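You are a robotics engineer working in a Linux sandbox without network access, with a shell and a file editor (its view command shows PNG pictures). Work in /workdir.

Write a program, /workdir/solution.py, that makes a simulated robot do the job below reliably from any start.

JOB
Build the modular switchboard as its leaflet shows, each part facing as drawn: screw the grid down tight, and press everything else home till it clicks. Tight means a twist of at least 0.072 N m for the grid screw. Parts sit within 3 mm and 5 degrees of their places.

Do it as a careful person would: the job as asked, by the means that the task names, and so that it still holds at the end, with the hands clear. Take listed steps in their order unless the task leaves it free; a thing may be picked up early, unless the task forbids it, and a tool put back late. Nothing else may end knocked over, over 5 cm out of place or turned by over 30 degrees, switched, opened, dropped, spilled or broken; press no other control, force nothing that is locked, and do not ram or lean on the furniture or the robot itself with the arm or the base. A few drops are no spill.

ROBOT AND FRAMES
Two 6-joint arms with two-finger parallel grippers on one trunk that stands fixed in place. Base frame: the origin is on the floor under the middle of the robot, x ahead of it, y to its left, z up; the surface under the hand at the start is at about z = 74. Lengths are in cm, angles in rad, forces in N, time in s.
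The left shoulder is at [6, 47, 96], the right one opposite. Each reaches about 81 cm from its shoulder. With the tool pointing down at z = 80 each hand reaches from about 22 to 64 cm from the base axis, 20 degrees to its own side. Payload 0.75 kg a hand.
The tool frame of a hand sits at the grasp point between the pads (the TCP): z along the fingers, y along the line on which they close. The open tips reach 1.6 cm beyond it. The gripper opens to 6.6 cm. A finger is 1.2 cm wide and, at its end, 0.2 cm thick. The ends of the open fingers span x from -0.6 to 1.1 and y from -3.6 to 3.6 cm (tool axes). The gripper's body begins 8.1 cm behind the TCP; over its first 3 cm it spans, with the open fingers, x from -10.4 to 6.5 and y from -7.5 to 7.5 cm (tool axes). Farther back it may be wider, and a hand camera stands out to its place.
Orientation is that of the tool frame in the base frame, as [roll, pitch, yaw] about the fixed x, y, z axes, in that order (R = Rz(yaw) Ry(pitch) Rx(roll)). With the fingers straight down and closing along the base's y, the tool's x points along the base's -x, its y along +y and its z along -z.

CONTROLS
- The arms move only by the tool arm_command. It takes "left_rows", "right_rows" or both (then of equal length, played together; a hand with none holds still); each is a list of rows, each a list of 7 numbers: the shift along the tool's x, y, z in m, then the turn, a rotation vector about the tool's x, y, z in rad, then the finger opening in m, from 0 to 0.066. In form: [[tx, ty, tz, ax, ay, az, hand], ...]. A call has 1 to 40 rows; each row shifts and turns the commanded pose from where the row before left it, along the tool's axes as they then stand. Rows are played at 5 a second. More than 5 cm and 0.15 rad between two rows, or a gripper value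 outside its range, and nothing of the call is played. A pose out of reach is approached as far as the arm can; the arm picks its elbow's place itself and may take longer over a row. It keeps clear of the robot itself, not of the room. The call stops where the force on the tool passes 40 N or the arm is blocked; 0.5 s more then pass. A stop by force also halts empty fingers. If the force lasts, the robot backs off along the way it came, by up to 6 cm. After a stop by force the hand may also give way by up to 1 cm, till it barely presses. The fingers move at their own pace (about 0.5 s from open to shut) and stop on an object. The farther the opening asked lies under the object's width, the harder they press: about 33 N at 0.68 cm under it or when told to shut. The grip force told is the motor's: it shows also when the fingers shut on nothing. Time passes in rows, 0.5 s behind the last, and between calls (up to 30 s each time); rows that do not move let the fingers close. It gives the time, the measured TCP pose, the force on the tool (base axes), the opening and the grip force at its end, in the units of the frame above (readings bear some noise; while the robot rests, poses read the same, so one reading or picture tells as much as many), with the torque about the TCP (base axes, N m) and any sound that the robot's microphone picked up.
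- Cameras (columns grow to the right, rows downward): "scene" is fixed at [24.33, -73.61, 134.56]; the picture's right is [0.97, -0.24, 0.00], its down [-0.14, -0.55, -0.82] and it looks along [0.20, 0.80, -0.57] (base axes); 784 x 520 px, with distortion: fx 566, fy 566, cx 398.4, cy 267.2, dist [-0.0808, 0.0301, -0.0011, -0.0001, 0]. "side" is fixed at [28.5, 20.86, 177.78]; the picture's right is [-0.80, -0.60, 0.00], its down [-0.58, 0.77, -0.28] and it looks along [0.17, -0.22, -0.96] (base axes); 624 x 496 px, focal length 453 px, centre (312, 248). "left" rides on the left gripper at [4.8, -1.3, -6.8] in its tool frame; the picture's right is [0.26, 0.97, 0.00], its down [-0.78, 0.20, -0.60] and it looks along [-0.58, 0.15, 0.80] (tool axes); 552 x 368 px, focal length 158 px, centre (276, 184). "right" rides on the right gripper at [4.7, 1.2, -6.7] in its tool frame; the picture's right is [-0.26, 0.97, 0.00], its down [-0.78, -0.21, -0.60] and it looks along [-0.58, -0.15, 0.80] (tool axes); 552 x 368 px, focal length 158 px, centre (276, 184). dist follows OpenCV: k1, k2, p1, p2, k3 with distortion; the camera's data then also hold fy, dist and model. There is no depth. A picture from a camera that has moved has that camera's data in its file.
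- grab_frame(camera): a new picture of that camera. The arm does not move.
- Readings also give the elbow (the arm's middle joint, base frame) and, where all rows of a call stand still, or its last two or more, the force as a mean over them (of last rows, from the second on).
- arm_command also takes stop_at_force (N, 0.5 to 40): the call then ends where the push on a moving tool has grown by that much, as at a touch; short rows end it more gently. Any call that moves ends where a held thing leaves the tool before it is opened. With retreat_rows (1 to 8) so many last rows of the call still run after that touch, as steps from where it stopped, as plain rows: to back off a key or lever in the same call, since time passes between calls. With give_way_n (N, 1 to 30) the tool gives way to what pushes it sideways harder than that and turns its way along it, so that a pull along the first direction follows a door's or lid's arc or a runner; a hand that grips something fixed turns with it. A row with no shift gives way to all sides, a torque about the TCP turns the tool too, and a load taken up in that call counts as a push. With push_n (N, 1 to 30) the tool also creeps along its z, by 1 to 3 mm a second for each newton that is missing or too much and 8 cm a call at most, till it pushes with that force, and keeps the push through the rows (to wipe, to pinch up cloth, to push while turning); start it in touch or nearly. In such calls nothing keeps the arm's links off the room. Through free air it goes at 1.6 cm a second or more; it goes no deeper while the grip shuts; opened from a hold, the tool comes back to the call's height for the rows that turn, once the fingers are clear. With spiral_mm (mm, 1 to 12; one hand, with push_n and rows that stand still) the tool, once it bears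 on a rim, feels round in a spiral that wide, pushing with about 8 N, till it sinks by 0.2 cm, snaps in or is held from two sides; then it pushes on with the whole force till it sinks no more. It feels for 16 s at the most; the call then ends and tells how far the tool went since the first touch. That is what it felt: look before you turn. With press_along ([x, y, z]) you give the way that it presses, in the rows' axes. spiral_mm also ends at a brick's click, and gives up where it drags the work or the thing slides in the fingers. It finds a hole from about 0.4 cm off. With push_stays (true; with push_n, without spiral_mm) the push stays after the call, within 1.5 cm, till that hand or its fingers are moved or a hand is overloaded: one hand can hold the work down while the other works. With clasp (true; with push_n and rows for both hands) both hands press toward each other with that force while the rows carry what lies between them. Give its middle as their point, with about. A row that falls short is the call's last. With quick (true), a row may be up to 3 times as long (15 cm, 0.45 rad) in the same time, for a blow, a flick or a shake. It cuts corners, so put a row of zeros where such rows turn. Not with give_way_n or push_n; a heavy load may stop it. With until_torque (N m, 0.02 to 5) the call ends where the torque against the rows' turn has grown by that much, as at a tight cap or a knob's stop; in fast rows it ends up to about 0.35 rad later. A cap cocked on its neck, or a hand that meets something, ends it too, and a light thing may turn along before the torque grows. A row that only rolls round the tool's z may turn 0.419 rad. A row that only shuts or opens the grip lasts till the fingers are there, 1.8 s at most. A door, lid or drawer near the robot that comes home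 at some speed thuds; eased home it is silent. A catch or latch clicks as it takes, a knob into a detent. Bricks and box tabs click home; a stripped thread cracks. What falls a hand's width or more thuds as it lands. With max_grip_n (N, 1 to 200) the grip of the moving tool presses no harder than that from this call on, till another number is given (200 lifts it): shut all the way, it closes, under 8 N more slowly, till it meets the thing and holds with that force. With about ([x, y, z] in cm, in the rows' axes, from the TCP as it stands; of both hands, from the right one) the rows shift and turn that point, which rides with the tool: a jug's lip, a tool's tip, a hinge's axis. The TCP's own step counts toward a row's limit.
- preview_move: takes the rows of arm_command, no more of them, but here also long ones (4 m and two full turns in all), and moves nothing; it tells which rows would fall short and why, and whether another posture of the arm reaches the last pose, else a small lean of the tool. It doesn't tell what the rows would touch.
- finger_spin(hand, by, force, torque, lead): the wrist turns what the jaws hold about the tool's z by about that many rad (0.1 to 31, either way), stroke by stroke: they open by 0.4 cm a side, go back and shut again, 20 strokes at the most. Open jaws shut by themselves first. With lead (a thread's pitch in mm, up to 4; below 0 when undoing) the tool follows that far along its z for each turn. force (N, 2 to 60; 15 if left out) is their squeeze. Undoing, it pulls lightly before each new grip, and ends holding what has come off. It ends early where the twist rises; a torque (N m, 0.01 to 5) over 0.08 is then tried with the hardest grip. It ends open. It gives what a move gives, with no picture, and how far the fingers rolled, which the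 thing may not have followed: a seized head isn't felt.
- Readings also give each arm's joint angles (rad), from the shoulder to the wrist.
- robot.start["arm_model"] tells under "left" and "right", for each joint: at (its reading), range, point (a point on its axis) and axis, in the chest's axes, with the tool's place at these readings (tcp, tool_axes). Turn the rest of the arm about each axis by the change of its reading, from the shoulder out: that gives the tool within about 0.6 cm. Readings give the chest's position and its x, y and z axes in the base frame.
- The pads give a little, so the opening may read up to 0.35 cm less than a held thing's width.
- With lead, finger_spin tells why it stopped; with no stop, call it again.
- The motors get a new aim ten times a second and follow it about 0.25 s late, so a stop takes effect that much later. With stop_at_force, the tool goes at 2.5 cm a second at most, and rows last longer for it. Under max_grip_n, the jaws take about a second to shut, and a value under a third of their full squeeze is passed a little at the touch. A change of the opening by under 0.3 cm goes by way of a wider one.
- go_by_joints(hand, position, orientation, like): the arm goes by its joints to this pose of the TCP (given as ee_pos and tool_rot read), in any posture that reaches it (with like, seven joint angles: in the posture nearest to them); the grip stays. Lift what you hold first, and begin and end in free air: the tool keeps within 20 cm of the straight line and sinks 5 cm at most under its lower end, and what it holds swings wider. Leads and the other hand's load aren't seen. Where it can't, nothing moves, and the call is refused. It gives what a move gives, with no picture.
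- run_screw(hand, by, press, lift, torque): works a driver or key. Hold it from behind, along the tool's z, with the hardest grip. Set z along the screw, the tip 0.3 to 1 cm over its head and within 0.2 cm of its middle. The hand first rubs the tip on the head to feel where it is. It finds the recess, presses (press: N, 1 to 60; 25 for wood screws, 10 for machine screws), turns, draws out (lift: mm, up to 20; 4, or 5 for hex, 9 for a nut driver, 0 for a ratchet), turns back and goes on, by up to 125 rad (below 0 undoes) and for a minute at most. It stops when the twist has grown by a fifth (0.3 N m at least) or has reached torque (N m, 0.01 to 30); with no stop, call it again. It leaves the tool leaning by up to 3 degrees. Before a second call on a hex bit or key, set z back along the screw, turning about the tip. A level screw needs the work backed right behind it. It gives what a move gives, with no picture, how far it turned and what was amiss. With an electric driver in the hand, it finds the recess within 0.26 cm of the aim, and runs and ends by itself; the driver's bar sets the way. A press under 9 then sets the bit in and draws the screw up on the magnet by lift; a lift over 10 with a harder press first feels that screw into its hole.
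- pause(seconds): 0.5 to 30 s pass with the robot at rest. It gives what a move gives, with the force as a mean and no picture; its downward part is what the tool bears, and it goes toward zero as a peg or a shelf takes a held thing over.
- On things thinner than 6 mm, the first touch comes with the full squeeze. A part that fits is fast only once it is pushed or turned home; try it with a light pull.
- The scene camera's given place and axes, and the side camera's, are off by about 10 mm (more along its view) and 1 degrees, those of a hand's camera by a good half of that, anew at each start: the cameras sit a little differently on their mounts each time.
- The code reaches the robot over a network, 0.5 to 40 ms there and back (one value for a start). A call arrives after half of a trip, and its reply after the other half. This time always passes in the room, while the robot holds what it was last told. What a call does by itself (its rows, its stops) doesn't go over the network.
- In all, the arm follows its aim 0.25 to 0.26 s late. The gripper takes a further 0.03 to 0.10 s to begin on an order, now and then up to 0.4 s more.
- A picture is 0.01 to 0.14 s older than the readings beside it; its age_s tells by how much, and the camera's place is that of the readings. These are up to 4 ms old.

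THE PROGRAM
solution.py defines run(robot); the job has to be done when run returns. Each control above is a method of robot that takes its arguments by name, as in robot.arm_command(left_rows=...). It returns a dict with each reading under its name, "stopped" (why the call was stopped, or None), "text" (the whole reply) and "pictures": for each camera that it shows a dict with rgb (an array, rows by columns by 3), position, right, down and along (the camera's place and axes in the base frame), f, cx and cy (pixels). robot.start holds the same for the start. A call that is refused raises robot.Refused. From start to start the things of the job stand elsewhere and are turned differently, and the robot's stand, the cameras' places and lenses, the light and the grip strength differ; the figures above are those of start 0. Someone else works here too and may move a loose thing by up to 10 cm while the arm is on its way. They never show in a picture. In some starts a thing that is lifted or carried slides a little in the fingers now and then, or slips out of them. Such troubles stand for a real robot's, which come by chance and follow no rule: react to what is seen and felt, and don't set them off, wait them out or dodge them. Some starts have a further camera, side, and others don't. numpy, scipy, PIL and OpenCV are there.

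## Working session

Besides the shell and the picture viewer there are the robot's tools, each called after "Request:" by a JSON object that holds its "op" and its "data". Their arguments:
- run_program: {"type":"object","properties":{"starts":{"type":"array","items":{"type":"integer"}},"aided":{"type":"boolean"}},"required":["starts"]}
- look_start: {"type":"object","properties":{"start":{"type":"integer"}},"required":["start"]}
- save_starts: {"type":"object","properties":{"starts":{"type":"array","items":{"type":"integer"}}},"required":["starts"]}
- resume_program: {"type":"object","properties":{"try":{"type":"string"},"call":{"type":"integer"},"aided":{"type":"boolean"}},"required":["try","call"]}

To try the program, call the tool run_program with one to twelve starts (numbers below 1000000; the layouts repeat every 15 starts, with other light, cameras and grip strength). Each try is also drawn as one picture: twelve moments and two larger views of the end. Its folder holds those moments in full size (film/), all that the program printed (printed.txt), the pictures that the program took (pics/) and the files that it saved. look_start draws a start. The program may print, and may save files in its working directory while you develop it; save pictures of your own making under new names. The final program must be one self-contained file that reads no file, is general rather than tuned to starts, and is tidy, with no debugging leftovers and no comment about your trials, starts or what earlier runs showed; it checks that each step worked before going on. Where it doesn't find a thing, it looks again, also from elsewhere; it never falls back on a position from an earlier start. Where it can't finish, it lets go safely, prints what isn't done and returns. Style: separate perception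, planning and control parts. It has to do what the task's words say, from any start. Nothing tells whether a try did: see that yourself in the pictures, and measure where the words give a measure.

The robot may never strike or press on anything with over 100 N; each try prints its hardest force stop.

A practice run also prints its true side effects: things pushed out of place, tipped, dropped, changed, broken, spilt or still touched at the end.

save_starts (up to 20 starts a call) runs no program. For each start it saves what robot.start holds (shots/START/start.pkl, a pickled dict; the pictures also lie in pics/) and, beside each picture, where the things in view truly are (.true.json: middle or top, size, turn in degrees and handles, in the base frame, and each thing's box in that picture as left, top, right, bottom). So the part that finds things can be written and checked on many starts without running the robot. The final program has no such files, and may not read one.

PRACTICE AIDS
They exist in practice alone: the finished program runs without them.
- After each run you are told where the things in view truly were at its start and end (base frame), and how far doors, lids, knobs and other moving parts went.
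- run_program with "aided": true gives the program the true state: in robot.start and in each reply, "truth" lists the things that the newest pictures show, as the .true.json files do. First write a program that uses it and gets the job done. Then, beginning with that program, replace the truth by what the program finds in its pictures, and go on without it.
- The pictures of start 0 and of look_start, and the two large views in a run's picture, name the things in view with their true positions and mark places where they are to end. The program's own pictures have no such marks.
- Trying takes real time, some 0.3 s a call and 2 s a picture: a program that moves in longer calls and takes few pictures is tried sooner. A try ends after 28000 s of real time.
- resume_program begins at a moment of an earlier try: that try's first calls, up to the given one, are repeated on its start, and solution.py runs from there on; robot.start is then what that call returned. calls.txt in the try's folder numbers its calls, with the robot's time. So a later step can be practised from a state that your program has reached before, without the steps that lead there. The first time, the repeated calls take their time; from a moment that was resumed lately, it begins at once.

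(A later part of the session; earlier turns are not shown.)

```bash
cd /workdir && sed -n 520,800p src/f_job.py
```

```text
            self.gauge(seat, self.align(seat, shift(), seat.entry + 0.9, 0.15, 2))
            target = self.align(seat, shift(), seat.entry + 0.3, 0.1, 2)
            if self.peck(target, seat.entry, 0.2, spots) and self.peck(inverse(self.grid_play) @ target, ledge, 0.15, PECKS[:8]):
                return
            self.lift(1.2)
        raise Failure("the screw does not go into its hole")

    def enter(self, seat, target):
        """Lowers the load, gently at first, past the rim of its seat. Tells whether it has gone in."""
        arm, depth = self.arm, min(0.7, seat.entry - seat.release + 0.05)
        if self.lower(target, seat.entry - 0.33, 0.06) > seat.entry - 0.11:
            return False
        if seat.kind in (COVER, KNOB):
            return True
        lag = self.lower(target, seat.entry - depth, 0.06) - (seat.entry - depth)
        if lag > 0.14 and seat.kind in MODULES:  # it may have caught on the rim and swung in the fingers
            pose, holds = arm.load.pose, arm.holds
            self.check_hold(arm.picture(), over_slot=True)
            say('swung', dd(difference(arm.load.pose, pose)))  #dbg
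            if length(difference(arm.load.pose, pose)[3:]) > 3 * DEG:
                return False
            arm.load.pose, arm.holds = pose, holds
        return lag < 0.38

    def push_in(self, seat, target):
        """Lowers a load that is past the rim as far as the fingers may go, and pushes. Tells whether it is nearly home."""
        arm, clicks = self.arm, self.sounds["snap"]
        aside = shift(y=-0.08 * (seat.kind in MODULES))  # keeps a module's cap off its neighbour's
        for _ in range(3):
            target = aside @ target
            if self.lower(target, seat.release - 0.05, 0.1) < 0.95:
                break
            self.lower(aside @ target, 1.5, 0.1)
        else:
            return False
        for factor in (1, 1.6):
            if seat.force and self.sounds["snap"] == clicks and (factor == 1 or self.height_over(target) > 0.35):
                arm.push(shift(z=self.height_over(target) - 0.3) @ target @ inverse(arm.load.pose), factor * seat.force)
                say('push', dd(difference(arm.tool @ arm.load.pose, target)), arm.force)  #dbg
        return self.sounds["snap"] > clicks or self.height_over(target) < 0.7

    def feel_in(self, seat, twist, spots):
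        """Tries the load at these spots round its seat. Tells whether it is in; a plate may be left hanging on the rim."""
        for attempt, spot in enumerate(spots):
            target = self.align(seat, shift(*spot) @ twist, seat.entry + 0.42, 0.05, 3)
            entered = self.enter(seat, target)
            if (entered or attempt > 1) if seat.kind.plate else entered and self.push_in(seat, target):
                return True
            blocked = self.height_over(target) > seat.entry + 0.35
            self.lower(target, seat.entry + 0.42 + 1.5 * blocked, 0.15)
            if blocked:
                raise Failure(f"something keeps the {seat.kind.name} from its seat")
        return False

    def insert(self, seat, twist):
        """Sets the load into its seat, and presses it home if it can.

        A module that does not go in may have swung, and is looked at again where it was taken.
        """
        arm, module, taken = self.arm, seat.kind in MODULES, self.arm.tool
        clear = seat.entry + (2.0 if module else 1.0)
        for count, spots in enumerate([PECKS[:2], PECKS[1:5], PECKS[:1] + PECKS[5:8], PECKS[8:]] if module else [PECKS]):
            if count:
                self.lift(2)
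                self.travel(within_reach(arm, shift(z=0.5) @ taken))
                self.check_hold(arm.picture())
                say('held again', self.hold[0].found, self.hold[0].sought, dd(self.hold[1]))  #dbg
            self.travel(within_reach(arm, shift(z=clear) @ self.place_of(seat) @ twist @ inverse(arm.load.pose)))
            self.align(seat, twist, clear, 0.15, 3)
            if self.feel_in(seat, twist, spots):
                return
        raise Failure(f"the {seat.kind.name} does not go into its seat")

    def bring(self, seat):
        """Fetches a part for the seat; it changes hands or grasps on the mat where one grasp cannot do it."""
        for _ in range(10):
            parts = self.supply(seat.kind)
            part, carry = plan_carry(self.arms, parts, shift(z=seat.release) @ self.place_of(seat), self.things(), self.loose)
            if np.isinf(carry.cost):
                self.lose(part)
                self.snags.clear()
                raise Failure(f"no hand can take the {part.kind.name} where it lies")
            if part.kind is ROCKER and part.evidence < 8 and not part.inspected and tilt_of(part.pose) < 0.5:
                self.inspect(part)
                continue
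            say('PLAN', part.kind.name, pp(part.pose), carry.arm.side, carry.cost, carry.final or pp(carry.goal), 'tool', pp(part.pose @ carry.take @ FINGERS_DOWN), pp(carry.goal @ inverse(carry.held) @ FINGERS_DOWN))  #dbg
            if carry.final and part.kind.plate:
                self.use(carry.arm).opening = carry.opening
                self.travel(within_reach(carry.arm, shift(z=1.2) @ carry.goal @ inverse(carry.held)))
                self.sight_box()
                say('bearing', self.fit.found, self.fit.sought, pp(self.bearing @ self.place_of(seat)))  #dbg
            self.take(part, carry)
            if carry.final:
                twist = turn(yaw_of(inverse(self.place_of(seat)) @ carry.goal) * Z)
                if seat.kind is SCREW:
                    self.plant(seat, carry.goal)
                else:
                    self.insert(seat, twist)
                seat.part = self.let_go(carry.goal if seat.kind is SCREW else self.place_of(seat) @ twist)
                return self.built.append(seat.part)
            self.set_down(carry.goal)
        raise Failure(f"the {seat.kind.name} cannot be brought to its seat")

    def offset_of(self, seat):
        """How far the part is seen to be off its seat. One that is not in it at all counts as loose again."""
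        picture, _ = self.sight_box(seat.part)
        part, others = seat.part, [self.box, *self.parts(seat.part)]
        home = shift(z=seat.pose[2, 3] - part.pose[2, 3]) @ part.pose
        if length(self.arm.tool[:2, 3] - home[:2, 3]) > 3:
            self.view(apply(home, part.shape.high * Z), 13)
            picture, _ = self.sight_box(seat.part)
        fits = [locate([picture], Thing(part.shape, shift(z=rise) @ home), spread(0.08, 0.08, 0.3, 0.02, 0.02, 0.02),
                       (5, 3, 2), others) for rise in np.arange(0, seat.entry + 0.2, 0.45)]
        fit = max(fits, key=lambda fit: fit.share + 0.1 * (fit is fits[0]))
        say('offset', [(f.found, f.sought) for f in fits], dd(difference(fit.pose, home)))  #dbg
        if fit.share < 0.4:
            self.unseat(seat, None)
        if seat.kind is GRID and fit.pose[2, 3] < home[2, 3] + 0.2:
            seen = locate_grid(picture, Thing(part.shape, fit.pose), spread(0.1, 0.1, 0.1, 0.01, 0.01, 0.01), others)
            part.pose = shift(*seen[:2, 3], home[2, 3]) @ turn(yaw_of(seen) * Z)
        return fit.pose, difference(fit.pose, home)

    def unseat(self, seat, pose):
        part, seat.part, seat.turned = seat.part, None, 0
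        self.built.remove(part)
        self.loose.append(part)
        if pose is None:
            self.lose(part)
        else:
            part.pose = pose
        raise Failure(f"the {seat.kind.name} does not sit in its place")

    def touch(self, part, rise):
        """Sets both fingertips on the middle of a part that stands this high over its seat. Gives the tool's pose."""
        top = apply(part.pose, part.kind.patches[0][2] * Z) + rise * Z
        arm, arm.opening, tool = plan_press(self.arms, part, top, self.things(part))
        self.use(arm)
        self.travel(within_reach(arm, shift(z=2) @ tool))
        tool = self.sight_box(part)[1] @ tool
        arm.go(shift(z=0.9) @ tool, 0.2)
        arm.settle(shift(z=0.9) @ tool)
        arm.go(shift(z=0.1) @ tool, 0.1)
        return tool

    def press(self, part, force, rise=0.0):
        tool = self.touch(part, rise)
        self.arm.push(shift(z=-0.15) @ tool, min(force, HARDEST))
        say('press', force, dd(difference(self.arm.tool, tool)), self.arm.force)  #dbg
        self.lift(2.5)

    def shuffle_in(self, seat):
        """Drags a plate that hangs on a rim with the fingertips till it drops in.

        The cover hangs by the end that has to move outwards, the grid by the end that has to move inwards.
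        """
        for attempt in range(7):
            pose, offset = self.offset_of(seat)
            if offset[2] + 6 * abs(offset[3:5]).sum() < seat.entry - 0.33:
                return
            if attempt == 6 or length(offset[:2]) + 10 * abs(offset[5]) > 0.8:
                self.unseat(seat, pose)
            way = np.sign(offset[0]) * (-1) ** (attempt + 1) * X
            if length(offset[3:5]) > 1.2 * DEG:
                way = unit(np.cross(Z, offset[3:])) * (1 if seat.kind is COVER else -1)
            tool = shift(z=-0.4) @ self.touch(seat.part, offset[2])
            self.arm.follow([shift(*step * way) @ tool for step in np.linspace(-0.05, 0.6 + 0.1 * attempt, 14)])
            say('drag', way, dd(difference(self.arm.tool, tool)), self.arm.force)  #dbg
            self.lift(2.5)

    def centre_grid(self):
        """Shifts the grid under its slack screws to the middle of the box; elsewhere the cover would jam the modules."""
        def misfit(offset):
            return (abs(offset[:2]) * [1, 0.8]).max() + 6 * abs(offset[5])

        for tolerance in (0.035, 0.04, 0.045, 0.05, 0.06):
            offset = self.sight_grid()
            if misfit(offset) < tolerance:
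                return
            carry = plan_direct(self.arms, GRID, self.grid.pose, [self.grid.pose], self.things(self.grid))
            arm, goal = self.use(carry.arm), self.grid.pose @ carry.take
            arm.opening = carry.opening
            self.travel(within_reach(arm, shift(z=2) @ goal))
            goal = self.sight_box()[1] @ goal
            arm.go(goal, 0.2)
            arm.settle(goal)
            bias, start = self.grid_offset([self.sight_box()[0]]) - offset, arm.tool
            arm.grip(carry.width - 0.4)
            for attempt in range(8):
                rest = self.grid_offset([self.sight_box()[0]]) - bias
                rest[1] = offset[1] + difference(arm.tool, start)[1]  # the box's ends hardly show from here
                if misfit(rest) < 0.015 + 0.003 * attempt:
                    break
                goal = nudged(goal, difference(arm.tool, goal) * [1, 1, 0, 0, 0, 1] - rest)
                arm.settle(goal, learn=False)
                say('nudge', dd(rest), dd(difference(arm.tool, start)), arm.force)  #dbg
            arm.grip(carry.opening)
            self.back_off()
        self.sight_grid()

    @property
    def all_latched(self):
        """Whether one more catch has been heard to take than to spring open since the last part was made fast."""
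        return self.sounds["snap"] > self.sounds["pop"]

    def press_round(self, latest):
        """Presses on all that may have sprung out of its catch, the nearest first, till that has clicked again.

        The knob is left out, as a push on it unlatches the regulator that bears it.
        """
        seats = [seat for seat in self.seats if seat.part and seat.force and seat.kind is not KNOB
                 and (seat.pose[2, 3] > FLOOR or self.grid is None)]
        seats.sort(key=lambda seat: length(seat.pose[:2, 3] - latest.pose[:2, 3]))
        for factor, seat in [(1, seats[0]), *((1.6, seat) for seat in seats * 2)]:
            if not self.all_latched:
                self.press(seat.part, factor * seat.force)

    def snap_home(self, seat):
        """Presses the part till it clicks, and then whatever was heard to spring out meanwhile."""
        for factor in (1, 1.7, 2.5):
            if self.all_latched or self.sounds["snap"] and seat.kind is KNOB:
                break
            pose, offset = self.offset_of(seat)
            if offset[2] > seat.entry - 0.15 or factor > 1 and offset[2] > 1.0:
                self.unseat(seat, pose)
            self.press(seat.part, factor * seat.force, max(offset[2] - 0.2, 0))
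        if self.sounds["pop"]:
            self.press_round(seat)
        pose, offset = self.offset_of(seat)
        if length(offset[:3]) > (0.6 if self.all_latched else 0.3):
            self.unseat(seat, pose)
        self.sounds.clear()

    def pinch(self, seat, grasp, force=200):
        """Shuts the fingers over a screw. Gives the width of what they hold."""
        arm = self.arm
        goal = self.sight_box(seat.part)[1] @ grasp
        arm.settle(shift(z=0.9) @ goal)
        for _ in range(5):
            arm.settle(goal, learn=False)
            if length(difference(arm.tool, goal)[:3] * [1, 1, 2]) < 0.12:
                break
        self.d = difference(arm.tool, goal)  #dbg
        arm.grip(0, max_grip_n=force)
        return arm.width

    def spin(self, seat, grasp, opening):
        """Turns a screw by one stroke of the wrist, the last ones with a light grip. Tells whether it was met."""
        arm, angle = self.arm, 0
        met = 0.6 < self.pinch(seat, grasp, 200 if seat.turned < THREAD / 2 else 9) < 1.05
        if met:
            before = arm.q[5]
            arm.roll(STROKE, until_torque=0.2)
            angle = abs(arm.q[5] - before)
            resists = arm.stopped or arm.width < EMPTY
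            seat.turned += max(angle, STROKE / 2) + 2 * STROKE * bool(resists and seat.turned > 0.7 * THREAD)
        say('stroke', self.d[:3], angle, bool(arm.stopped), 'w', arm.width, arm.force[2], arm.torque[2], screws_truth(self))  #dbg
        arm.grip(opening)
        self.lift(1.3)
        arm.roll(-angle)
        return met

    def start_thread(self, seat, grasp):
        """Gives a planted screw its first turns and a light pull. One that comes along is the hand's load again."""
        arm, screw = self.arm, seat.part
        if not sum(self.spin(seat, grasp, WIDE_PINCH) for _ in range(2)):
            self.unseat(seat, None)
        self.pinch(seat, grasp, 8)
        for goal in [shift(z=height) @ arm.tool for height in (1.1, 2.2)]:
            arm.settle(goal, learn=False)
            say('pull', dd(difference(arm.tool, goal)), arm.width, arm.force, screws_truth(self))  #dbg
            if arm.width < 2 * EMPTY or arm.tool[2, 3] < goal[2, 3] - 0.3:
                return arm.grip(SCREW_OPENING)
        self.built.remove(screw)
        screw.pose, seat.part, seat.turned = inverse(grasp) @ shift(z=0.8) @ seat.pose, None, 0
        arm.load, arm.purchase, arm.holds = screw, screw.pose, [screw.pose]
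        raise Failure("the screw does not take its thread")

    def run_down(self, seat):
        """Spins the screw in till the fingers shut on nothing just over its seated head, and leaves it slack."""
        arm, start = plan_turning(self.arms, [*seat.pose[:2, 3], GRID_TOP + 0.13])
        grasp, misses = start @ shift(-0.15), 0
```

```bash
cd /workdir && sed -n 800,1090p src/f_job.py
```

```text
        grasp, misses = start @ shift(-0.15), 0
        self.use(arm).opening = WIDE_PINCH if seat.turned < 3 * STROKE else SCREW_OPENING
        self.travel(within_reach(arm, shift(z=1.8) @ grasp))
        if seat.turned < 3 * STROKE:
            self.start_thread(seat, shift(z=BOX_TOP - GRID_TOP) @ grasp)
        for extra in range(0, 10, 2):
            while seat.turned < THREAD + extra * STROKE:
                misses = 0 if self.spin(seat, grasp, SCREW_OPENING) else misses + 1
                if misses > 5:
                    self.unseat(seat, None)
            proud = self.pinch(seat, shift(z=0.47) @ grasp) > 2 * EMPTY
            say('proud', arm.width, self.d[:3])  #dbg
            arm.grip(SCREW_OPENING)
            self.lift(1.0)
            if not proud:
                seat.part.pose = seat.pose
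                arm.roll(SLACK)
                self.pinch(seat, start @ turn(SLACK * Z) @ shift(-0.15))
                arm.roll(-SLACK, 0.15)
                say('slack', arm.width, screws_truth(self))  #dbg
                arm.grip(SCREW_OPENING)
                return self.lift(2.5)
        self.unseat(seat, seat.part.pose)

    def fasten(self, seat):
        if seat.kind.plate:
            self.shuffle_in(seat)
        if seat.force:
            self.snap_home(seat)
        if seat.kind is SCREW:
            self.run_down(seat)

    def install(self, seat):
        if seat.part is None:
            self.bring(seat)
        self.fasten(seat)
        seat.done = True

    def feel_down(self, place):
        """Lowers a load that hangs in the fingers in an unknown way till it touches the mat, and leaves it there."""
        arm = self.arm
        tool = place @ inverse(arm.load.pose)
        self.travel(within_reach(arm, shift(z=min(arm.load.shape.radius, 14)) @ tool))
        drop = -arm.tool[2, :3] * (apply(arm.tool, FINGERTIP)[2] - apply(place, arm.load.shape.corners())[:, 2].min() - 0.5)
        arm.play([np.r_[drop / 30, 0, 0, 0]] * 30, stop_at_force=12)
        self.loose.append(self.let_go(place))
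        self.lose(self.loose[-1])


class Driving:
    """One hand turns a screw with the upright screwdriver while the other one's camera guides its tip."""

    HOVER, PRESS = 0.8, -0.7  # the heights over the head at which the tip is aimed

    def __init__(self, workplace, seat):
        self.workplace, self.screw = workplace, seat.part
        self.arm, self.watcher = workplace.arms
        self.head = apply(seat.pose, SCREW.shape.high * Z)
        self.views = []  # the watcher's poses, each with a picture without the screwdriver

    def pose(self, heading, rise):
        return driving_pose(self.arm, self.arm.load.pose, self.head + rise * Z, heading)

    def picture_from(self, view):
        if length(difference(view, self.watcher.tool)) > 0.5:
            self.workplace.travel(view)
        return self.workplace.sight_box(self.screw)[0]

    def post_watcher(self):
        """Holds the screwdriver high over the screw while the watcher finds its places and sees the bare head."""
        workplace, arm = self.workplace, self.arm
        arm.move_joints(arm.calibration.joints(self.pose(0.6 * SWING[0], 11)))
        workplace.arm, workplace.keep_out = self.watcher, driving_room(arm, self.head)
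        self.watcher.grip(0.5)
        views = plan_watching(self.watcher, self.watcher.picture(), self.head, [*workplace.things(), Thing(CLUTTER)])
        self.views = [(view, self.picture_from(view)) for view in views]
        fit = locate([picture for _, picture in self.views], self.screw, spread(0.06, 0.06, 0.1, *[1e-3] * 3), (3, 2))
        self.head = apply(fit.pose, SCREW.shape.high * Z)
        say('head', self.head, fit.found, fit.sought, [np.round(p.eye - self.head) for _, p in self.views])  #dbg

    def aim(self, heading, rise):
        """Brings the tip over the head by sight. Gives the hold with which the arm has to reckon at this heading."""
        arm = self.arm
        for _ in range(8):
            goal = self.pose(heading, rise)
            arm.go(goal, 0.3)
            for _ in range(2):
                arm.settle(goal)
            self.views.reverse()
            sights = [(self.picture_from(view), background, arm.tool @ arm.load.pose) for view, background in self.views]
            expected = arm.tool @ arm.load.pose  #dbg
            seen = locate_driver(sights, 0.8 + 0.75 * rise)
            snap('obs', self.workplace, expected)  #dbg
            if seen is None:
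                say('no tip')  #dbg
                rise = 2 * self.HOVER
                continue
            say('tip', heading, rise, dd(difference(seen, expected)), seen[:3, 3] - self.head, trace_blade.seen[1], self.workplace.fit.found, self.workplace.fit.sought)  #dbg
            arm.load.pose = inverse(arm.tool) @ seen
            if rise == self.HOVER and length(seen[:2, 3] - self.head[:2]) < 0.5 and tilt_of(seen) < 0.03:
                return arm.load.pose
            rise = max(rise / 2, self.HOVER)
        raise Failure("the screwdriver's tip does not come over the screw")

    def swing(self, headings, rise, holds):
        """Swings the hand round the tip. Gives the twist that the arm reads at the end."""
        arm, poses = self.arm, []
        for heading in headings:
            share = (heading - SWING[0]) / (SWING[-1] - SWING[0])
            arm.load.pose = nudged(holds[0], share * difference(holds[-1], holds[0]))
            poses.append(self.pose(heading, rise))
        arm.follow(poses)
        return arm.twist_about(self.head)

    def stroke(self, holds, friction):
        """Sets the tip into the recess and turns in small steps till the screw is tight. Gives the twist at the end."""
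        arm, width = self.arm, self.arm.width
        for _ in range(3):
            arm.settle(self.pose(SWING[0], 0.3))
            if length((arm.tool @ arm.load.pose)[:2, 3] - self.head[:2]) < 0.06:
                break
        arm.go(self.pose(SWING[0], self.PRESS), 0.04)
        twists = [0, 0]
        for heading, free in zip(SWING[1:], friction):
            twists = [*twists[-2:], self.swing([heading], self.PRESS, holds) - free]
            say('  turn', heading, np.array(twists), (arm.tool @ arm.load.pose)[:3, 3] - self.head, arm.width, arm.force[2], screws_truth(self.workplace, True))  #dbg
            if np.mean(twists) > TIGHT or arm.width < width - 0.05:
                break
        slips = arm.width < width - 0.05
        twist = np.mean(twists[1:] if slips else twists)
        self.swing([min(heading + 0.03, SWING[0])], self.PRESS, holds)
        arm.go(shift(z=self.HOVER + 0.4) @ arm.tool, 0.06)
        if slips and twist < TIGHT:
            raise Failure("the screwdriver slips in the fingers")
        self.swing(SWING[SWING >= heading][::-1], self.HOVER, holds)
        return twist

    def tighten(self):
        """Gives the twist that the screw has taken, over what the arm's friction shows in a swing through the air."""
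        self.post_watcher()
        first = self.aim(SWING[0], 3.2)
        friction = [self.swing([heading], self.HOVER, [first]) for heading in SWING[1:]]
        say('friction', np.array(friction))  #dbg
        friction = np.polyval(np.polyfit(SWING[1:], friction, 4), SWING[1:])
        last = self.aim(SWING[-1], self.HOVER)
        self.swing(SWING[::-1], self.HOVER, [first, last])
        drift = None
        for _ in range(10):
            first = self.aim(SWING[0], self.HOVER)
            drift = difference(last, first) if drift is None else drift
            twist = self.stroke([first, nudged(first, drift)], friction)
            if twist > TIGHT:
                return twist
        raise Failure("the screw does not get tight")


class Job(Builder):
    """Goes through the leaflet's steps, and tries again where one of them fails."""

    def __init__(self, robot):
        super().__init__(robot)
        self.progress = 0

    def steps(self):
        """What is to be done, in words and as functions."""
        steps, screws = [("find the parts", self.survey)], [seat for seat in self.seats if seat.kind is SCREW]
        for seat in self.seats:
            steps.append((f"fit the {seat.kind.name}", functools.partial(self.install, seat)))
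            if seat is screws[-1]:
                steps.append(("centre the grid", self.centre_grid))
                steps += [("tighten a grid screw", functools.partial(self.tighten, screw)) for screw in screws]
                steps.append(("put the screwdriver back", self.return_driver))
        return steps

    def take_driver(self, holds):
        """Takes the screwdriver in the best of these holds. Tells whether any of them is possible."""
        driver, = self.supply(DRIVER)
        carry = plan_handling(self.arms[0], driver.pose, holds, self.things(driver))
        if np.isfinite(carry.cost):
            say('PLAN driver', carry.cost, driver.pose[:3, 3], carry.held[:3, 2:].T, carry.arm.calibration.joints(carry.goal @ carry.take))  #dbg
            driver.pose = carry.goal
            self.take(driver, carry)
        return np.isfinite(carry.cost)

    def raise_driver(self):
        """Takes the screwdriver across the fingers, by way of the empty rack where it lies far off, and stands it up."""
        arm = self.use(self.arms[0])
        if not arm.load and not self.take_driver(WORKING_HOLDS):
            if self.take_driver(FAR_HOLDS):
                self.set_down(*plan_laying(arm, [DRIVER_RELAY], self.things()))
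            if not self.take_driver(WORKING_HOLDS):
                raise Failure("the hand cannot take the screwdriver where it lies")
        if arm.linkage.posture > 0:
            self.travel(arm.calibration.tool(arm.station(1.1)))
            arm.move_joints(arm.station(-0.6))
        else:
            arm.go(within_reach(arm, shift(z=4) @ arm.tool), 0.4)

    def level_driver(self):
        """Sends the watching hand away and bends the other one's wrist down again."""
        arm = self.arms[0]
        if self.keep_out or arm.q[4] < 0.2:
            self.use(arm)
            self.keep_out = []
            if arm.q[4] < -0.4:
                self.lift(3)
            arm.move_joints(arm.station(-0.6))
            arm.move_joints(arm.station(1.1))

    def tighten(self, seat):
        self.raise_driver()
        print(f"A grid screw took a twist of {Driving(self, seat).tighten():.2f} N m.")

    def return_driver(self):
        """Lays the screwdriver back into its rest; by way of the empty rack, for another hold, where that is far off."""
        arm = self.arms[0]
        self.level_driver()
        for _ in range(3):
            if arm.load:
                self.check_hold(arm.picture())
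                self.set_down(*plan_laying(arm, [self.driver_home, DRIVER_RELAY], self.things()))
                self.confirm(self.loose[-1], arm.picture())
            driver, = self.supply(DRIVER)
            if length(apply(driver.pose, [0 * Z, HANDLE * Z]) - apply(self.driver_home, [0 * Z, HANDLE * Z])).max() < 2.5:
                return self.sight_grid()
            carry = plan_handling(arm, shift(z=0.35) @ self.driver_home, FAR_HOLDS, self.things(driver))
            if np.isinf(carry.cost) or not (self.take_driver([carry.held]) or self.take_driver(FAR_HOLDS)):
                break
        raise Failure("the screwdriver does not get back into its rest")

    def recover(self):
        """Frees the working hand after a step has failed."""
        for arm in self.arms:
            if arm.opening == 0:
                arm.grip(0 if arm.load else arm.width + 0.6)
            if arm.load and arm.width < EMPTY:
                self.lost.append(Part(arm.load.kind, arm.wake @ arm.load.pose))
                arm.load = None
        self.level_driver()
        arm = self.arm
        if arm and not arm.load:
            self.lift(np.clip(8 - apply(arm.tool, FINGERTIP)[2], 0, 4))
        if arm and arm.load:
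            if arm.load.kind is DRIVER:
                place, fall = plan_laying(arm, [self.driver_home, DRIVER_RELAY], self.things())
            else:
                place, fall = plan_set_down(arm, self.things()), 0
            try:
                self.set_down(place, fall)
            except Failure:
                if not arm.load or arm.width < EMPTY:
                    raise
                self.feel_down(place)

    def persist(self, step, attempts=14):
        self.deadline = self.clock + PATIENCE
        for attempt in range(attempts):
            try:
                if attempt:
                    self.recover()
                return step()
            except SETBACKS as failure:
                say('FAILURE', failure if isinstance(failure, Failure) else _tb.format_exc())  #dbg
                if attempt == attempts - 1 or self.clock > self.deadline:
                    raise

    def build(self):
        for _, step in self.steps():  #final
        for _, step in self.steps()[self.progress:]:  #dbg
            if not checkpoint(self): self.progress += 1; continue  #dbg
            self.persist(step)
            self.progress += 1

    def withdraw(self):
        """Puts down whatever is still held and takes the hand out of the way."""
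        for step in (self.recover, self.recover, lambda: self.travel(self.arm.rest)) if self.arm else ():
            with contextlib.suppress(*SETBACKS):
                step()


def run(robot):
    job = Job(robot)  #final
    job = restored(robot) or Job(robot)  #dbg
    try:
        job.build()
        print("The switchboard is built.")
    except SETBACKS as failure:
        print(f"Stopped because {failure}. Not done: " + ", ".join(name for name, _ in job.steps()[job.progress:]))
    job.withdraw()
```

```bash
cd /workdir && cat src/d_planning.py
```

```text
# ======================================================================================
# Planning
# ======================================================================================

LEANS = lattice(*[np.linspace(-40, 40, 9) * DEG] * 2, [0])
ATTITUDES = np.array([turn(lean) @ turn(roll * Z) @ FINGERS_DOWN for lean in LEANS[length(LEANS) < 43 * DEG]
                      for roll in np.arange(-180, 180, 20) * DEG])
FINGER_GAP, SEAT_GAP = 0.9, 0.25  # how much wider than a part the fingers open: on the bench, and in the box
# Manners of taking a part: how far the fingers are skewed and leant against it, which closing undoes, and their gap.
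SQUARE = (0, 0, FINGER_GAP)
AWKWARD = [SQUARE, *lattice(np.array([-45, -30, -15, 15, 30, 45]) * DEG, [0], [FINGER_GAP]),
           *lattice([0], np.arange(-20, 21, 10) * DEG, [0.4])]
STEEPEST = 56 * DEG  # how far the fingers may lean from straight down
RELAY_COST, SKEW_COST = 5, 12
CRAMPED = 14  # the cost from which on it may pay to move other parts out of the way first
STROKE = 5.2  # how far the wrist turns a screw in one go
SWING = np.linspace(0.84, -0.84, 22)  # the headings through which a level hand turns the upright screwdriver
DRIVER_RELAY = shift(*RACK_PLACES[0] + np.array([0, 1.6, -0.6])) @ turn(-94.6 * DEG * X) @ shift(z=-HANDLE)


class Failure(Exception):
    """A step did not work."""


SETBACKS = Failure, ValueError  # the latter where a fit or a plan has nothing to go on


def strain(arm, tools, reserve=1.0):
    """How hard it is for the arm to work finely at these tool poses; infinite where it has not that much in reserve."""
    linkage, q = arm.linkage, arm.calibration.joints(tools)
    spare = (np.minimum(q - linkage.low, linkage.high - q) / [0.1, 0.04, 0.1, 0.1, 0.06, 0.15]).min(-1)
    bend = np.minimum(q[..., 2], (q + arm.calibration.error(q))[..., 2]) - linkage.crank
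    stretch = 1 / np.sin(np.maximum(bend, 0.1) / 2)
    cost = 0.5 * np.maximum(stretch - 2, 0) ** 2 + np.maximum(2 - spare, 0) ** 2
    spare = np.min([spare, bend / 0.3, linkage.posture * q[..., 4] / 0.3, (2.2 - abs(q[..., 3])) / 0.6], 0)
    return np.where(spare > reserve, cost, np.inf)


def clearance(body, tools, things):
    """For each tool pose, the least room between the body (points with their margins) and the things."""
    points, margins = body
    if tools[..., 0, 0].size * len(points) > 40_000:
        return np.concatenate([clearance(body, half, things) for half in np.array_split(tools, 2)])
    placed = points @ np.swapaxes(tools[..., :3, :3], -1, -2) + tools[..., None, :3, 3]
    room = np.full(placed.shape[:-1], 5.0)
    for thing in things:
        local = apply(inverse(thing.pose), placed)
        near = ((local > thing.shape.low - 4) & (local < thing.shape.high + 4)).all(-1)
        room[near] = np.minimum(room[near], thing.shape.distance(local[near]))
    return (room - margins).min(-1)


def within_reach(arm, tool, pivot=np.zeros(3)):
    """The tool pose, leant towards the shoulder about a point of its frame as far as it takes for the arm to reach it."""
    shoulder = apply(arm.calibration.base, arm.linkage.shoulder)
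    for _ in range(45):
        if length(tool[:3, 3] - tool[:3, 2] * arm.linkage.hand - shoulder) < arm.linkage.span - 1.2:
            break
        lean = DEG * unit(np.cross(shoulder - tool[:3, 3], tool[:3, 2]))
        tool = nudged(tool @ shift(*pivot), np.r_[0, 0, 0, lean]) @ shift(*-pivot)
    return tool


def backed_off(tools, distance):
    """The tool poses drawn back upwards, square to the line on which the fingers close."""
    closing, result = tools[..., :3, 1], tools.copy()
    result[..., :3, 3] += distance * unit(Z - closing * closing[..., 2:])
    return result


def sweep(arm, start, goal, pace=1.0):
    """Tool poses, a row apart, along a straight line; the last joint turns evenly, within its range."""
    rolls = arm.calibration.joints(np.array([start, goal]))[:, 5]
    swing = unit(np.cross(start[:3, 2], goal[:3, 2])) * np.arccos(np.clip(start[:3, 2] @ goal[:3, 2], -1, 1))
    way = goal[:3, 3] - start[:3, 3]
    count = int(max(length(way) / 3.5, (np.ptp(rolls) + length(swing) + length(way[:2]) / 50) / 0.13) / pace) + 1
    poses = []
    for fraction in np.arange(1, count) / count:
        pose = within_reach(arm, nudged(start, fraction * np.r_[way, swing]))
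        roll = rolls[0] + fraction * (rolls[1] - rolls[0]) - arm.calibration.joints(pose)[5]
        poses.append(pose @ turn(arm.linkage.sense * roll * Z))
    return poses + [goal]


def route(arm, goal, things):
    """The lowest free way to the goal: straight up, across, and straight down."""
    start, body = arm.tool, arm.body()
    tips = [pose[2, 3] for pose in (start, goal)]
    best, least = None, np.inf
    retreats = np.array([(0, 0), (-5, 0), (0, 5), (-10, 0), (-3, 10)]) * [1, np.sign(arm.linkage.shoulder[1])]
    for retreat, rise in itertools.product(retreats, (0, 1.5, 3, 4.5, 6, 8, 10, 13, 16)):
        ends = [within_reach(arm, shift(z=max(min(tips) + rise - pose[2, 3], 0)) @ pose) for pose in (start, goal)]
        stops = [ends[0], *(within_reach(arm, shift(*retreat) @ end) for end in ends if retreat.any()), ends[1]]
        across = [pose for a, b in itertools.pairwise(stops) for pose in sweep(arm, a, b)]
        if np.isinf(strain(arm, np.array(across))).any():
            continue
        room = clearance(body, np.array([ends[0], *across]), things)
        risk = (np.maximum(1.8 - room, 0) ** 3).sum()
        if room.min() > -0.6 and risk < 0.9 * least:
            best, least = sweep(arm, start, ends[0], 0.6) + across + sweep(arm, ends[1], goal, 0.5), risk
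        if least == 0:
            break
    if best is None:
        raise Failure("there is no free way for the arm")
    return best


def viewpoints(arm, target, distance, things, glance=0.0):
    """Free tool poses from which the hand camera has the target in the open part of its picture, a glance aside."""
    eye = arm.calibration.mount[:3, 3]
    tools, outward = ATTITUDES.copy(), unit(eye * [1, 1, 0])
    tools[:, :3, 3] = target - tools[:, :3, :3] @ (eye + distance * apply(turn(glance * outward), unit(Z - 0.2 * outward)))
    tools = tools[strain(arm, tools) < 2]
    return tools[clearance(arm.body(), tools, things) > 2]


def plan_backdrop(arm, tool, things):
    """The tool pose, shifted no farther than it takes for the camera to see the load against the bare mat."""
    shifts = lattice(np.arange(-14, 9, 1.5), np.arange(-21, 22, 1.5), [0, 2, 4])
    tools = np.array([shift(*step) @ tool for step in shifts[np.argsort(length(shifts))]])
    tips, ray = (tools @ arm.load.pose)[:, :3, 3], tool[:3, :3] @ (arm.load.pose - arm.calibration.mount)[:3, 3]
    shares = np.linspace(0.4, 1, 7)[:, None]
    behind = tips - shares[..., None] * tips[:, 2:] * ray / ray[2]
    room = np.min([thing.distance(behind) / shares for thing in things if thing.shape is not BENCH], (0, 1))
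    room = np.minimum(room, np.minimum(behind[-1, :, 0] - MAT_X[0], MAT_Y[1] - abs(behind[-1, :, 1])))
    tools = tools[(room > 2.2) & (strain(arm, tools) < strain(arm, tool) + 3)][:150]
    return next((free for free in tools if clearance(arm.body(), free[None], things) > 1.5), tool)


def search_pattern(near):
    """Points to look at, each with the camera's distance: three rounds over the bench, outwards from a point."""
    views = []
    for distance, offset in ((17, 0), (14, 4), (21, -3)):
        targets = lattice(np.array([-10, 2, 13]) + offset / 2, np.arange(-36, 37, 9) + offset)
        for x, y in [near[:2]] * 3 + sorted(targets, key=lambda target: length(target - near[:2])):
            views.append((np.array([x, y, BOX_TOP if abs(x) < BOX_X and abs(y) < BOX_Y else 2]), distance))
    return views


@functools.cache
def grasps(kind):
    """Tool poses in the part's frame that hold it, the part's width between the pads, and what speaks against each."""
    tools, widths, costs = [], [], []
    for (point, line, width), half, pitch in itertools.product(kind.grips, (0, np.pi), np.arange(-180, 180, 6) * DEG):
        across = shift(*point) @ turn(unit(np.cross(X, line)) * np.arccos(line[0])) @ turn((half + np.pi / 2) * Z)
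        steep = kind is SCREW and abs(np.sin(pitch)) > 0.6
        for setback in (0, 0.28 * np.sign(pitch))[:1 + steep]:  # keeps the tips off the mat where a screw lies
            tools.append(across @ shift(setback) @ turn(pitch * Y) @ FINGERS_DOWN @ shift(*-PAD))
            widths.append(width)
            unusual, shaft_hidden = point[2] != kind.grips[0][0][2], kind is SCREW and tools[-1][2, 0] > -0.15
            wobbly = 6 * (width < 0.8) + 3 * (kind in MODULES and width < 3)
            costs.append(8 * unusual + 12 * (setback != 0) + 1.5 * shaft_hidden + wobbly)
    return np.array(tools), np.array(widths), np.array(costs)


def posture_cost(arm, tools):
    tilt = np.arccos(np.clip(-tools[..., 2, 2], -1, 1))
    camera_high = np.maximum(tools[..., 2, 0], 0)
    cost = strain(arm, tools) + (tilt / (30 * DEG)) ** 2 + (tools[..., 2, 1] / 0.15) ** 2 + 2 * camera_high
    return np.where((tilt < STEEPEST) & (abs(tools[..., 2, 1]) < 0.4), cost, np.inf)


def crowding_cost(arm, tools, opening, things):
    """The cost of the hand's nearness to things while it comes down to the tool poses."""
    opening, descent = min(opening, WIDEST), np.array([backed_off(tools, rise) for rise in (0, 1, 2.5, 4.5)])
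    body = hand_points(opening, arm.calibration.mount)
    exposed = [thing for thing in things if isinstance(thing, Part) and thing.exposed]
    room = np.min([clearance(body, poses, [thing for thing in things if thing not in exposed]) for poses in descent], 0)
    costs = np.where(room > -0.1, (np.maximum(0.6 - room, 0) / 0.33) ** 2, np.inf)
    for part in exposed:
        near = np.flatnonzero(np.isfinite(costs) & (length(tools[:, :3, 3] - part.pose[:3, 3]) < 20))
        if len(near):
            poses = descent[:3, near]
            rim = (apply(part.pose, part.shape.edges[:, 0]) - poses[..., None, :3, 3]) @ poses[..., :3, :3]
            room = np.minimum([clearance(body, at, [part]) for at in poses], finger_distance(rim, opening).min(-1)).min(0)
            wanted = 1.4 if part.pose[0, 3] < MAT_X[0] + 2 else 0.85
            costs[near] += np.where(room > 0, (np.maximum(wanted - room, 0) / 0.3) ** 2, np.inf)
    return costs


def grasp_costs(arm, tools, openings, things):
    """What it costs to have the hand at each of the tool poses, with the fingers that far open."""
    costs = posture_cost(arm, tools)
    for opening in set(openings):
        chosen = (costs < 30) & (openings == opening)
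        costs[chosen] += crowding_cost(arm, tools[chosen], opening, things)
    return np.where((costs < 30) & (openings < WIDEST), costs, np.inf)


def askew(tools, widths, skew, lean, gap):
    """The grasps skewed about the upright through their pads and leant sideways, and the openings that they need."""
    turned, sideways = tools.copy(), unit(np.cross(tools[:, :3, 1], Z))
    turned[:, :3, :3] = Rotation.from_rotvec(skew * Z + lean * sideways).as_matrix() @ tools[:, :3, :3]
    turned[:, :3, 3] += (tools[:, :3, :3] - turned[:, :3, :3]) @ PAD
    return turned, (widths + 2.3 * abs(np.sin(skew))) / np.cos(skew) + 0.5 * abs(lean) + gap


@dataclass
class Carry:
    """One way to take a part and to put it somewhere else."""
    cost: float = np.inf
    arm: object = None
    take: np.ndarray = None  # the tool in the part's frame as the fingers close
    opening: float = 0.0
    held: np.ndarray = None  # the part in the tool's frame once they have closed
    width: float = 0.0
    goal: np.ndarray = None
    final: bool = True  # whether the goal is the part's seat, and not a place to change the grasp
    then: object = None  # the carry that is to follow

    def ends(self, pose):
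        """The tool's poses wherever it takes or leaves a part that starts from this pose."""
        return [pose @ self.take, self.goal @ inverse(self.held), *(self.then.ends(self.goal) if self.then else ())]


def cheapest(carries):
    return min(carries, key=lambda carry: carry.cost, default=Carry())


def plan_takes(arms, kind, pose, things, manners=(SQUARE,)):
    """For each arm its best grasps of a part: their numbers, and for each the cost, the tool's pose and the opening."""
    tools, widths, drawbacks = grasps(kind)
    takes, openings = map(np.array, zip(*(askew(pose @ tools, widths, *manner) for manner in manners)))
    options = []
    for arm in arms:
        costs = np.array([grasp_costs(arm, *each, things) for each in zip(takes, openings)])
        costs += SKEW_COST * length(np.subtract(manners, manners[0]))[:, None] + drawbacks
        usable = np.argsort(costs.min(0))[:min(np.isfinite(costs.min(0)).sum(), 150)]
        best = costs.argmin(0)[usable], usable
        options += [(arm, usable, costs[best], takes[best], openings[best])] if len(usable) else []
    return options


def plan_direct(arms, kind, pose, goals, things, gap=FINGER_GAP, options=None):
    """The best way to move a part to one of the goals in a single grasp, which opens by the gap there."""
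    tools, widths, _ = grasps(kind)
    options, carries = plan_takes(arms, kind, pose, things) if options is None else options, []
    for (arm, usable, costs, takes, openings), goal in itertools.product(options, goals):
        total = costs + 1.5 * grasp_costs(arm, goal @ tools[usable], widths[usable] + gap, things)
        i, grasp = total.argmin(), usable[total.argmin()]
        carries.append(Carry(total[i], arm, inverse(pose) @ takes[i], openings[i], inverse(tools[grasp]), widths[grasp], goal))
    return cheapest(carries)


def free_places(kind, rests, things):
    """Poses on the mat, in these ways of resting, where the part has room all round; for a plate, the empty racks."""
    if kind.plate:
        places = np.array([shift(*place) @ t for place in RACK_PLACES for t in kind.turns(2)])
        return places[clearance((kind.shape.surface() * 0.9, 0), shift(z=0.3) @ places, things) > 0.1]
    spots = [shift(*spot) for spot in lattice(np.arange(-10.6, 18, 1.5), np.arange(-38, 38, 1.5), [0])]
    yaws = kind.turns(1 if kind.symmetry == ROUND and len(rests) == 1 else 12)
    places = (np.array(spots)[:, None] @ np.array([yaw @ rest for yaw in yaws for rest in rests])).reshape(-1, 4, 4)
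    corners = kind.shape.corners() @ np.swapaxes(places[:, :3, :3], 1, 2) + places[:, None, :3, 3]
    places = places[((corners[..., 0] > MAT_X[0]) & (abs(corners[..., 1]) < MAT_Y[1])).all(1)]
    places = np.random.default_rng(0).permutation(places)[:12_000]
    others = [thing for thing in things if thing.shape is not BENCH]
    for points, rise in ((kind.shape.corners(), 0), (kind.shape.surface(), 0), (kind.shape.surface(), 1.5)):
        places = places[clearance((points, 0), shift(z=rise) @ places, others) > 1.0]
    return places


def plan_relay(arms, part, places, things, goals=(), manners=(SQUARE,)):
    """A carry to one of the places; where goals are given, to one from which a second carry leads to them."""
    tools, options = grasps(part.kind)[0], plan_takes(arms, part.kind, part.pose, things, manners)

    def ease(ends):
        costs = np.full(len(places), np.inf)
        for arm, usable, there, *_ in ends:
            place, grasp = np.nonzero(places[:, 2, :3] @ tools[usable, :3, 2].T < -np.cos(STEEPEST))
            np.minimum.at(costs, place, there[grasp] + posture_cost(arm, places[place] @ tools[usable[grasp]]))
        return costs

    def toppling(poses):
        return (part.kind is SCREW) * (10 + np.maximum(MAT_X[0] + 5 - poses[..., 0, 3], 0))

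    rough = ease(options) + toppling(places)
    if goals:
        seating = [(0, 0, SEAT_GAP)]
        rough += ease(sum((plan_takes(arms, part.kind, goal, things, seating) for goal in goals[:2]), []))
    best, tried = Carry(), 0
    while rough.min(initial=np.inf) < best.cost - 1 and tried < (10 if best.arm else 60):
        place, tried = places[rough.argmin()], tried + 1
        rough += 1.5 * (length(places[:, :3, 3] - place[:3, 3]) < 2) * (places[:, :3, 0] @ place[:3, 0] > 0.8)
        first = plan_direct(arms, part.kind, part.pose, [place], things, options=options)
        first.cost += toppling(place)
        if goals:
            first.then = plan_direct(arms, part.kind, place, goals, things, SEAT_GAP)
            first.cost += first.then.cost
        best = cheapest([best, first])
    return replace(best, cost=best.cost + RELAY_COST, final=False)


def plan_towards(arms, parts, seat_pose, things):
    """Of these like parts the one that is the easiest to bring to the seat, and its next carry."""
    kind = parts[0].kind
    goals = [seat_pose @ t for t in kind.turns(kind.symmetry)]

    def direct(part, around):
        facing_shows = tilt_of(part.pose) < 0.5 or kind.symmetry == kind.outlines
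        return plan_direct(arms, kind, part.pose, goals, around, SEAT_GAP) if facing_shows else Carry()

    def relay(part, around):
        return plan_relay(arms, part, free_places(kind, [shift()], around), around, goals)

    def fetch(part, around):
        """Stands up what has fallen, and brings nearer what no hand can take squarely."""
        if tilt_of(part.pose) > 0.1 or np.isinf(plan_direct(arms, kind, part.pose, [part.pose], around).cost):
            return plan_relay(arms, part, free_places(kind, [shift()], around), around, manners=AWKWARD)
        return Carry()

    def roll_over(part, around):
        """Lays what has fallen on its side, at a place where another grasp can stand it up."""
        if tilt_of(part.pose) > 0.6 and not kind.plate:
            sides = [rest @ t for rest in lying_poses(kind) if tilt_of(rest) < 2 for t in kind.turns(2)]
            upright = [shift(-4, 0, 10) @ t for t in kind.turns(4)]
            return plan_relay(arms, part, free_places(kind, sides, around), around, upright, AWKWARD)
        return Carry()

    best = parts[0], Carry()
    ways = (0, direct), (RELAY_COST + 4, relay), (99, fetch), (99, roll_over)
    for (good_enough, way), part in itertools.product(ways, parts):
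        if best[1].cost > good_enough:
            carry = way(part, [thing for thing in things if thing is not part])
            best = min(best, (part, carry), key=lambda plan: plan[1].cost)
    return best


def plan_carry(arms, parts, seat_pose, things, loose):
    """The next part to take, and its carry: one of these like parts, or a loose one that is in the hand's way."""
    best = plan_towards(arms, parts, seat_pose, things)
    if best[1].cost < CRAMPED:
        return best
    movable = [other for other in loose if other not in parts and other.exposed]
    part, carry = plan_towards(arms, parts, seat_pose, [thing for thing in things if thing not in movable])
    if carry.cost + CRAMPED < best[1].cost + RELAY_COST:
        ends = np.array(carry.ends(part.pose))
        kept_free = [Thing(Shape(solids=block(9, 5, -12, 2, -2)), end) for end in ends]
        nuisance = {other: crowding_cost(carry.arm, ends, carry.opening, [other]).max()
                    + 99 * (clearance((part.shape.surface(), 0), carry.goal, [other]) < 1) for other in movable}
        for other in sorted((other for other in movable if nuisance[other] > 2), key=nuisance.get, reverse=True):
            around = [thing for thing in things if thing is not other]
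            aside = plan_relay(arms, other, free_places(other.kind, [shift()], around + kept_free), around)
            if aside.cost + 4 < best[1].cost:
                return other, aside
    return best


def plan_set_down(arm, things):
    """A free place near the hand where it can stand or lay down what it holds."""
    kind = arm.load.kind
    lying = [rest @ t for rest in lying_poses(kind) for t in kind.turns(kind.outlines)]
    for rests in ([shift()], lying):
        places = free_places(kind, rests, things)
        tools = places @ inverse(arm.load.pose)
        costs = posture_cost(arm, tools) + 0.05 * length(tools[:, :3, 3] - arm.tool[:3, 3])
        near = np.argsort(costs)[:200]
        costs = costs[near] + crowding_cost(arm, tools[near], arm.width + FINGER_GAP, things)
        if np.isfinite(costs).any():
            return places[near[costs.argmin()]]
    raise Failure(f"there is no place to put the {kind.name} down")


def plan_press(arms, part, point, things):
    """The arm, the opening and the tool's pose with which the fingertips touch the part on both sides of the point."""
    tools, widths, _ = grasps(part.kind)
    tools, openings = part.pose @ tools, (0.78 if part.kind is FAN else 0.5) * widths
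    lowest = FINGERTIP - np.clip(5 * tools[:, 2, :1], -0.48, 0.48) * X
    tools[:, :3, 3] = point - (tools[:, :3, :3] @ lowest[..., None])[..., 0]
    costs = np.array([grasp_costs(arm, shift(z=0.2) @ tools, openings, things) for arm in arms])
    if np.isinf(costs.min()):
        raise Failure(f"no hand can press on the {part.kind.name}")
    arm, best = np.unravel_index(costs.argmin(), costs.shape)
    return arms[arm], openings[best], tools[best]


def plan_turning(arms, point):
    """The arm that can best spin its upright tool over the point, and the tool's pose at the start of a stroke."""
    options = []
    for arm in arms:
        tool = within_reach(arm, shift(*point) @ FINGERS_DOWN @ shift(z=-FINGERTIP[2]))
        tool = shift(*point - apply(tool, FINGERTIP * Z)) @ tool
        tool = tool @ turn(-arm.linkage.sense * arm.calibration.joints(tool)[5] * Z)
        options.append((strain(arm, tool) + 100 * tilt_of(tool @ FINGERS_DOWN), arm, tool @ turn(-STROKE / 2 * Z)))
    cost, arm, tool = min(options, key=lambda option: option[0])
    if np.isinf(cost):
        raise Failure("no hand can stand upright over the screw")
    return arm, tool


def handle_holds(stations, pitches, depths):
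    """Poses of the screwdriver across the fingers, with its tip on the camera's side and pitched forward."""
    return [shift(*FINGERTIP - depth * Z) @ turn(-(90 + pitch) * DEG * Y) @ shift(z=-station)
            for station, pitch, depth in lattice(stations, pitches, depths)]


WORKING_HOLDS = handle_holds([HANDLE], [0, 5], [1.25, 1.1, 0.95, 0.8])
FAR_HOLDS = handle_holds([HANDLE, HANDLE + 0.5, HANDLE + 3.7, HANDLE + 4], [0, 10, 20, 25, 30, 35], [1.05, 0.85, 0.7, 0.55])


def plan_handling(arm, pose, holds, things):
    """The best of these holds for a screwdriver that lies at the pose. The goal is that pose, spun to suit the hand."""
    spun, opening, carries = pose @ np.array(DRIVER.turns(120)), 2 * DRIVER.shape.high[0] + FINGER_GAP, []
    for hold in holds:
        tools, fingertip = spun @ inverse(hold), apply(inverse(hold), FINGERTIP)
        costs = strain(arm, tools) + 10 * (1 + tools[:, 2, 2]) - 16 * length(fingertip[:2]) + 2 * abs(fingertip[2] - HANDLE)
        usable = np.flatnonzero((costs < 20) & (tools[:, 2, 2] < -0.6))
        if len(usable):
            costs = costs[usable] + crowding_cost(arm, tools[usable], opening, things)
            carries.append(Carry(costs.min(), arm, inverse(hold), opening, hold, 2.7, spun[usable[costs.argmin()]]))
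    return cheapest(carries)


def plan_laying(arm, places, things):
    """The first of these places at which the hand can let go of the screwdriver, and how high above it."""
    for place, rise in itertools.product(places, (0.35, 0.6, 0.75, 0.9)):
        carry = plan_handling(arm, shift(z=rise) @ place, [arm.load.pose], things)
        if np.isfinite(carry.cost):
            return shift(z=-rise) @ carry.goal, rise
    raise Failure("there is no place to put the screwdriver down")


def driving_pose(arm, hold, tip, heading):
    """The tool's pose that has the screwdriver upright on its tip, swung by the heading out of the arm's plane."""
    outward, fingers = tip - apply(arm.calibration.base, arm.linkage.shoulder), hold[2, :3]
    yaw = np.arctan2(outward[1], outward[0]) - np.arctan2(fingers[1], fingers[0]) + heading
    return shift(*tip) @ turn(yaw * Z) @ inverse(hold)


def driving_room(arm, head):
    """The room that the screwdriver and the hand take up while they work over a screw's head."""
    hand = Shape(solids=span((-24, 3.5), (-5.8, 5.8), (-32, -3)) + span((0, 6.6), (-3, 3), (-10, -6)))
    return [Thing(Shape(solids=drum(0.5, 0, 10) + drum(2, 10, 35)), shift(*head)),
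            *(Thing(hand, driving_pose(arm, arm.load.pose, head, heading)) for heading in SWING[::7])]


def plan_watching(arm, picture, point, things):
    """The two tool poses from which the camera that took the picture best tells where a blade stands over the point."""
    tools, blade = np.empty((0, 4, 4)), point + np.array([*ring(0.7, 0), *ring(1.5, 3), *ring(1, 6.5)])
    for distance, glance in lattice([12, 14, 16, 19, 22, 26], [0, -0.4, 0.4, -0.7, 0.7]):
        if len(tools) < 600:
            more = viewpoints(arm, point + 2.5 * Z, distance, things, glance)
            cameras = more @ arm.calibration.mount
            shown = picture.shows(apply(picture.camera, (blade - cameras[:, None, :3, 3]) @ cameras[:, :3, :3])).all(1)
            steep = unit(cameras[:, :3, 3] - point)[:, 2] > 0.4
            tools = np.concatenate([tools, more[shown & steep & (arm.calibration.joints(more)[:, 4] > 0.5)]])
    rays = (tools @ arm.calibration.mount)[:, :3, 3] - point
    blur = length(rays) / np.sqrt(length(unit(rays)[:, :2]))
    joints = arm.calibration.joints(tools)
    costs = np.hypot(blur[:, None], blur) / (length(np.cross(unit(rays)[:, None], unit(rays))) + 1e-6)
    costs *= 1 + 0.06 * length(joints[:, None] - joints)
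    if costs.min(initial=np.inf) > 200:
        raise Failure("the other hand cannot watch the screw")
    return [tools[i] for i in np.unravel_index(costs.argmin(), costs.shape)]
```

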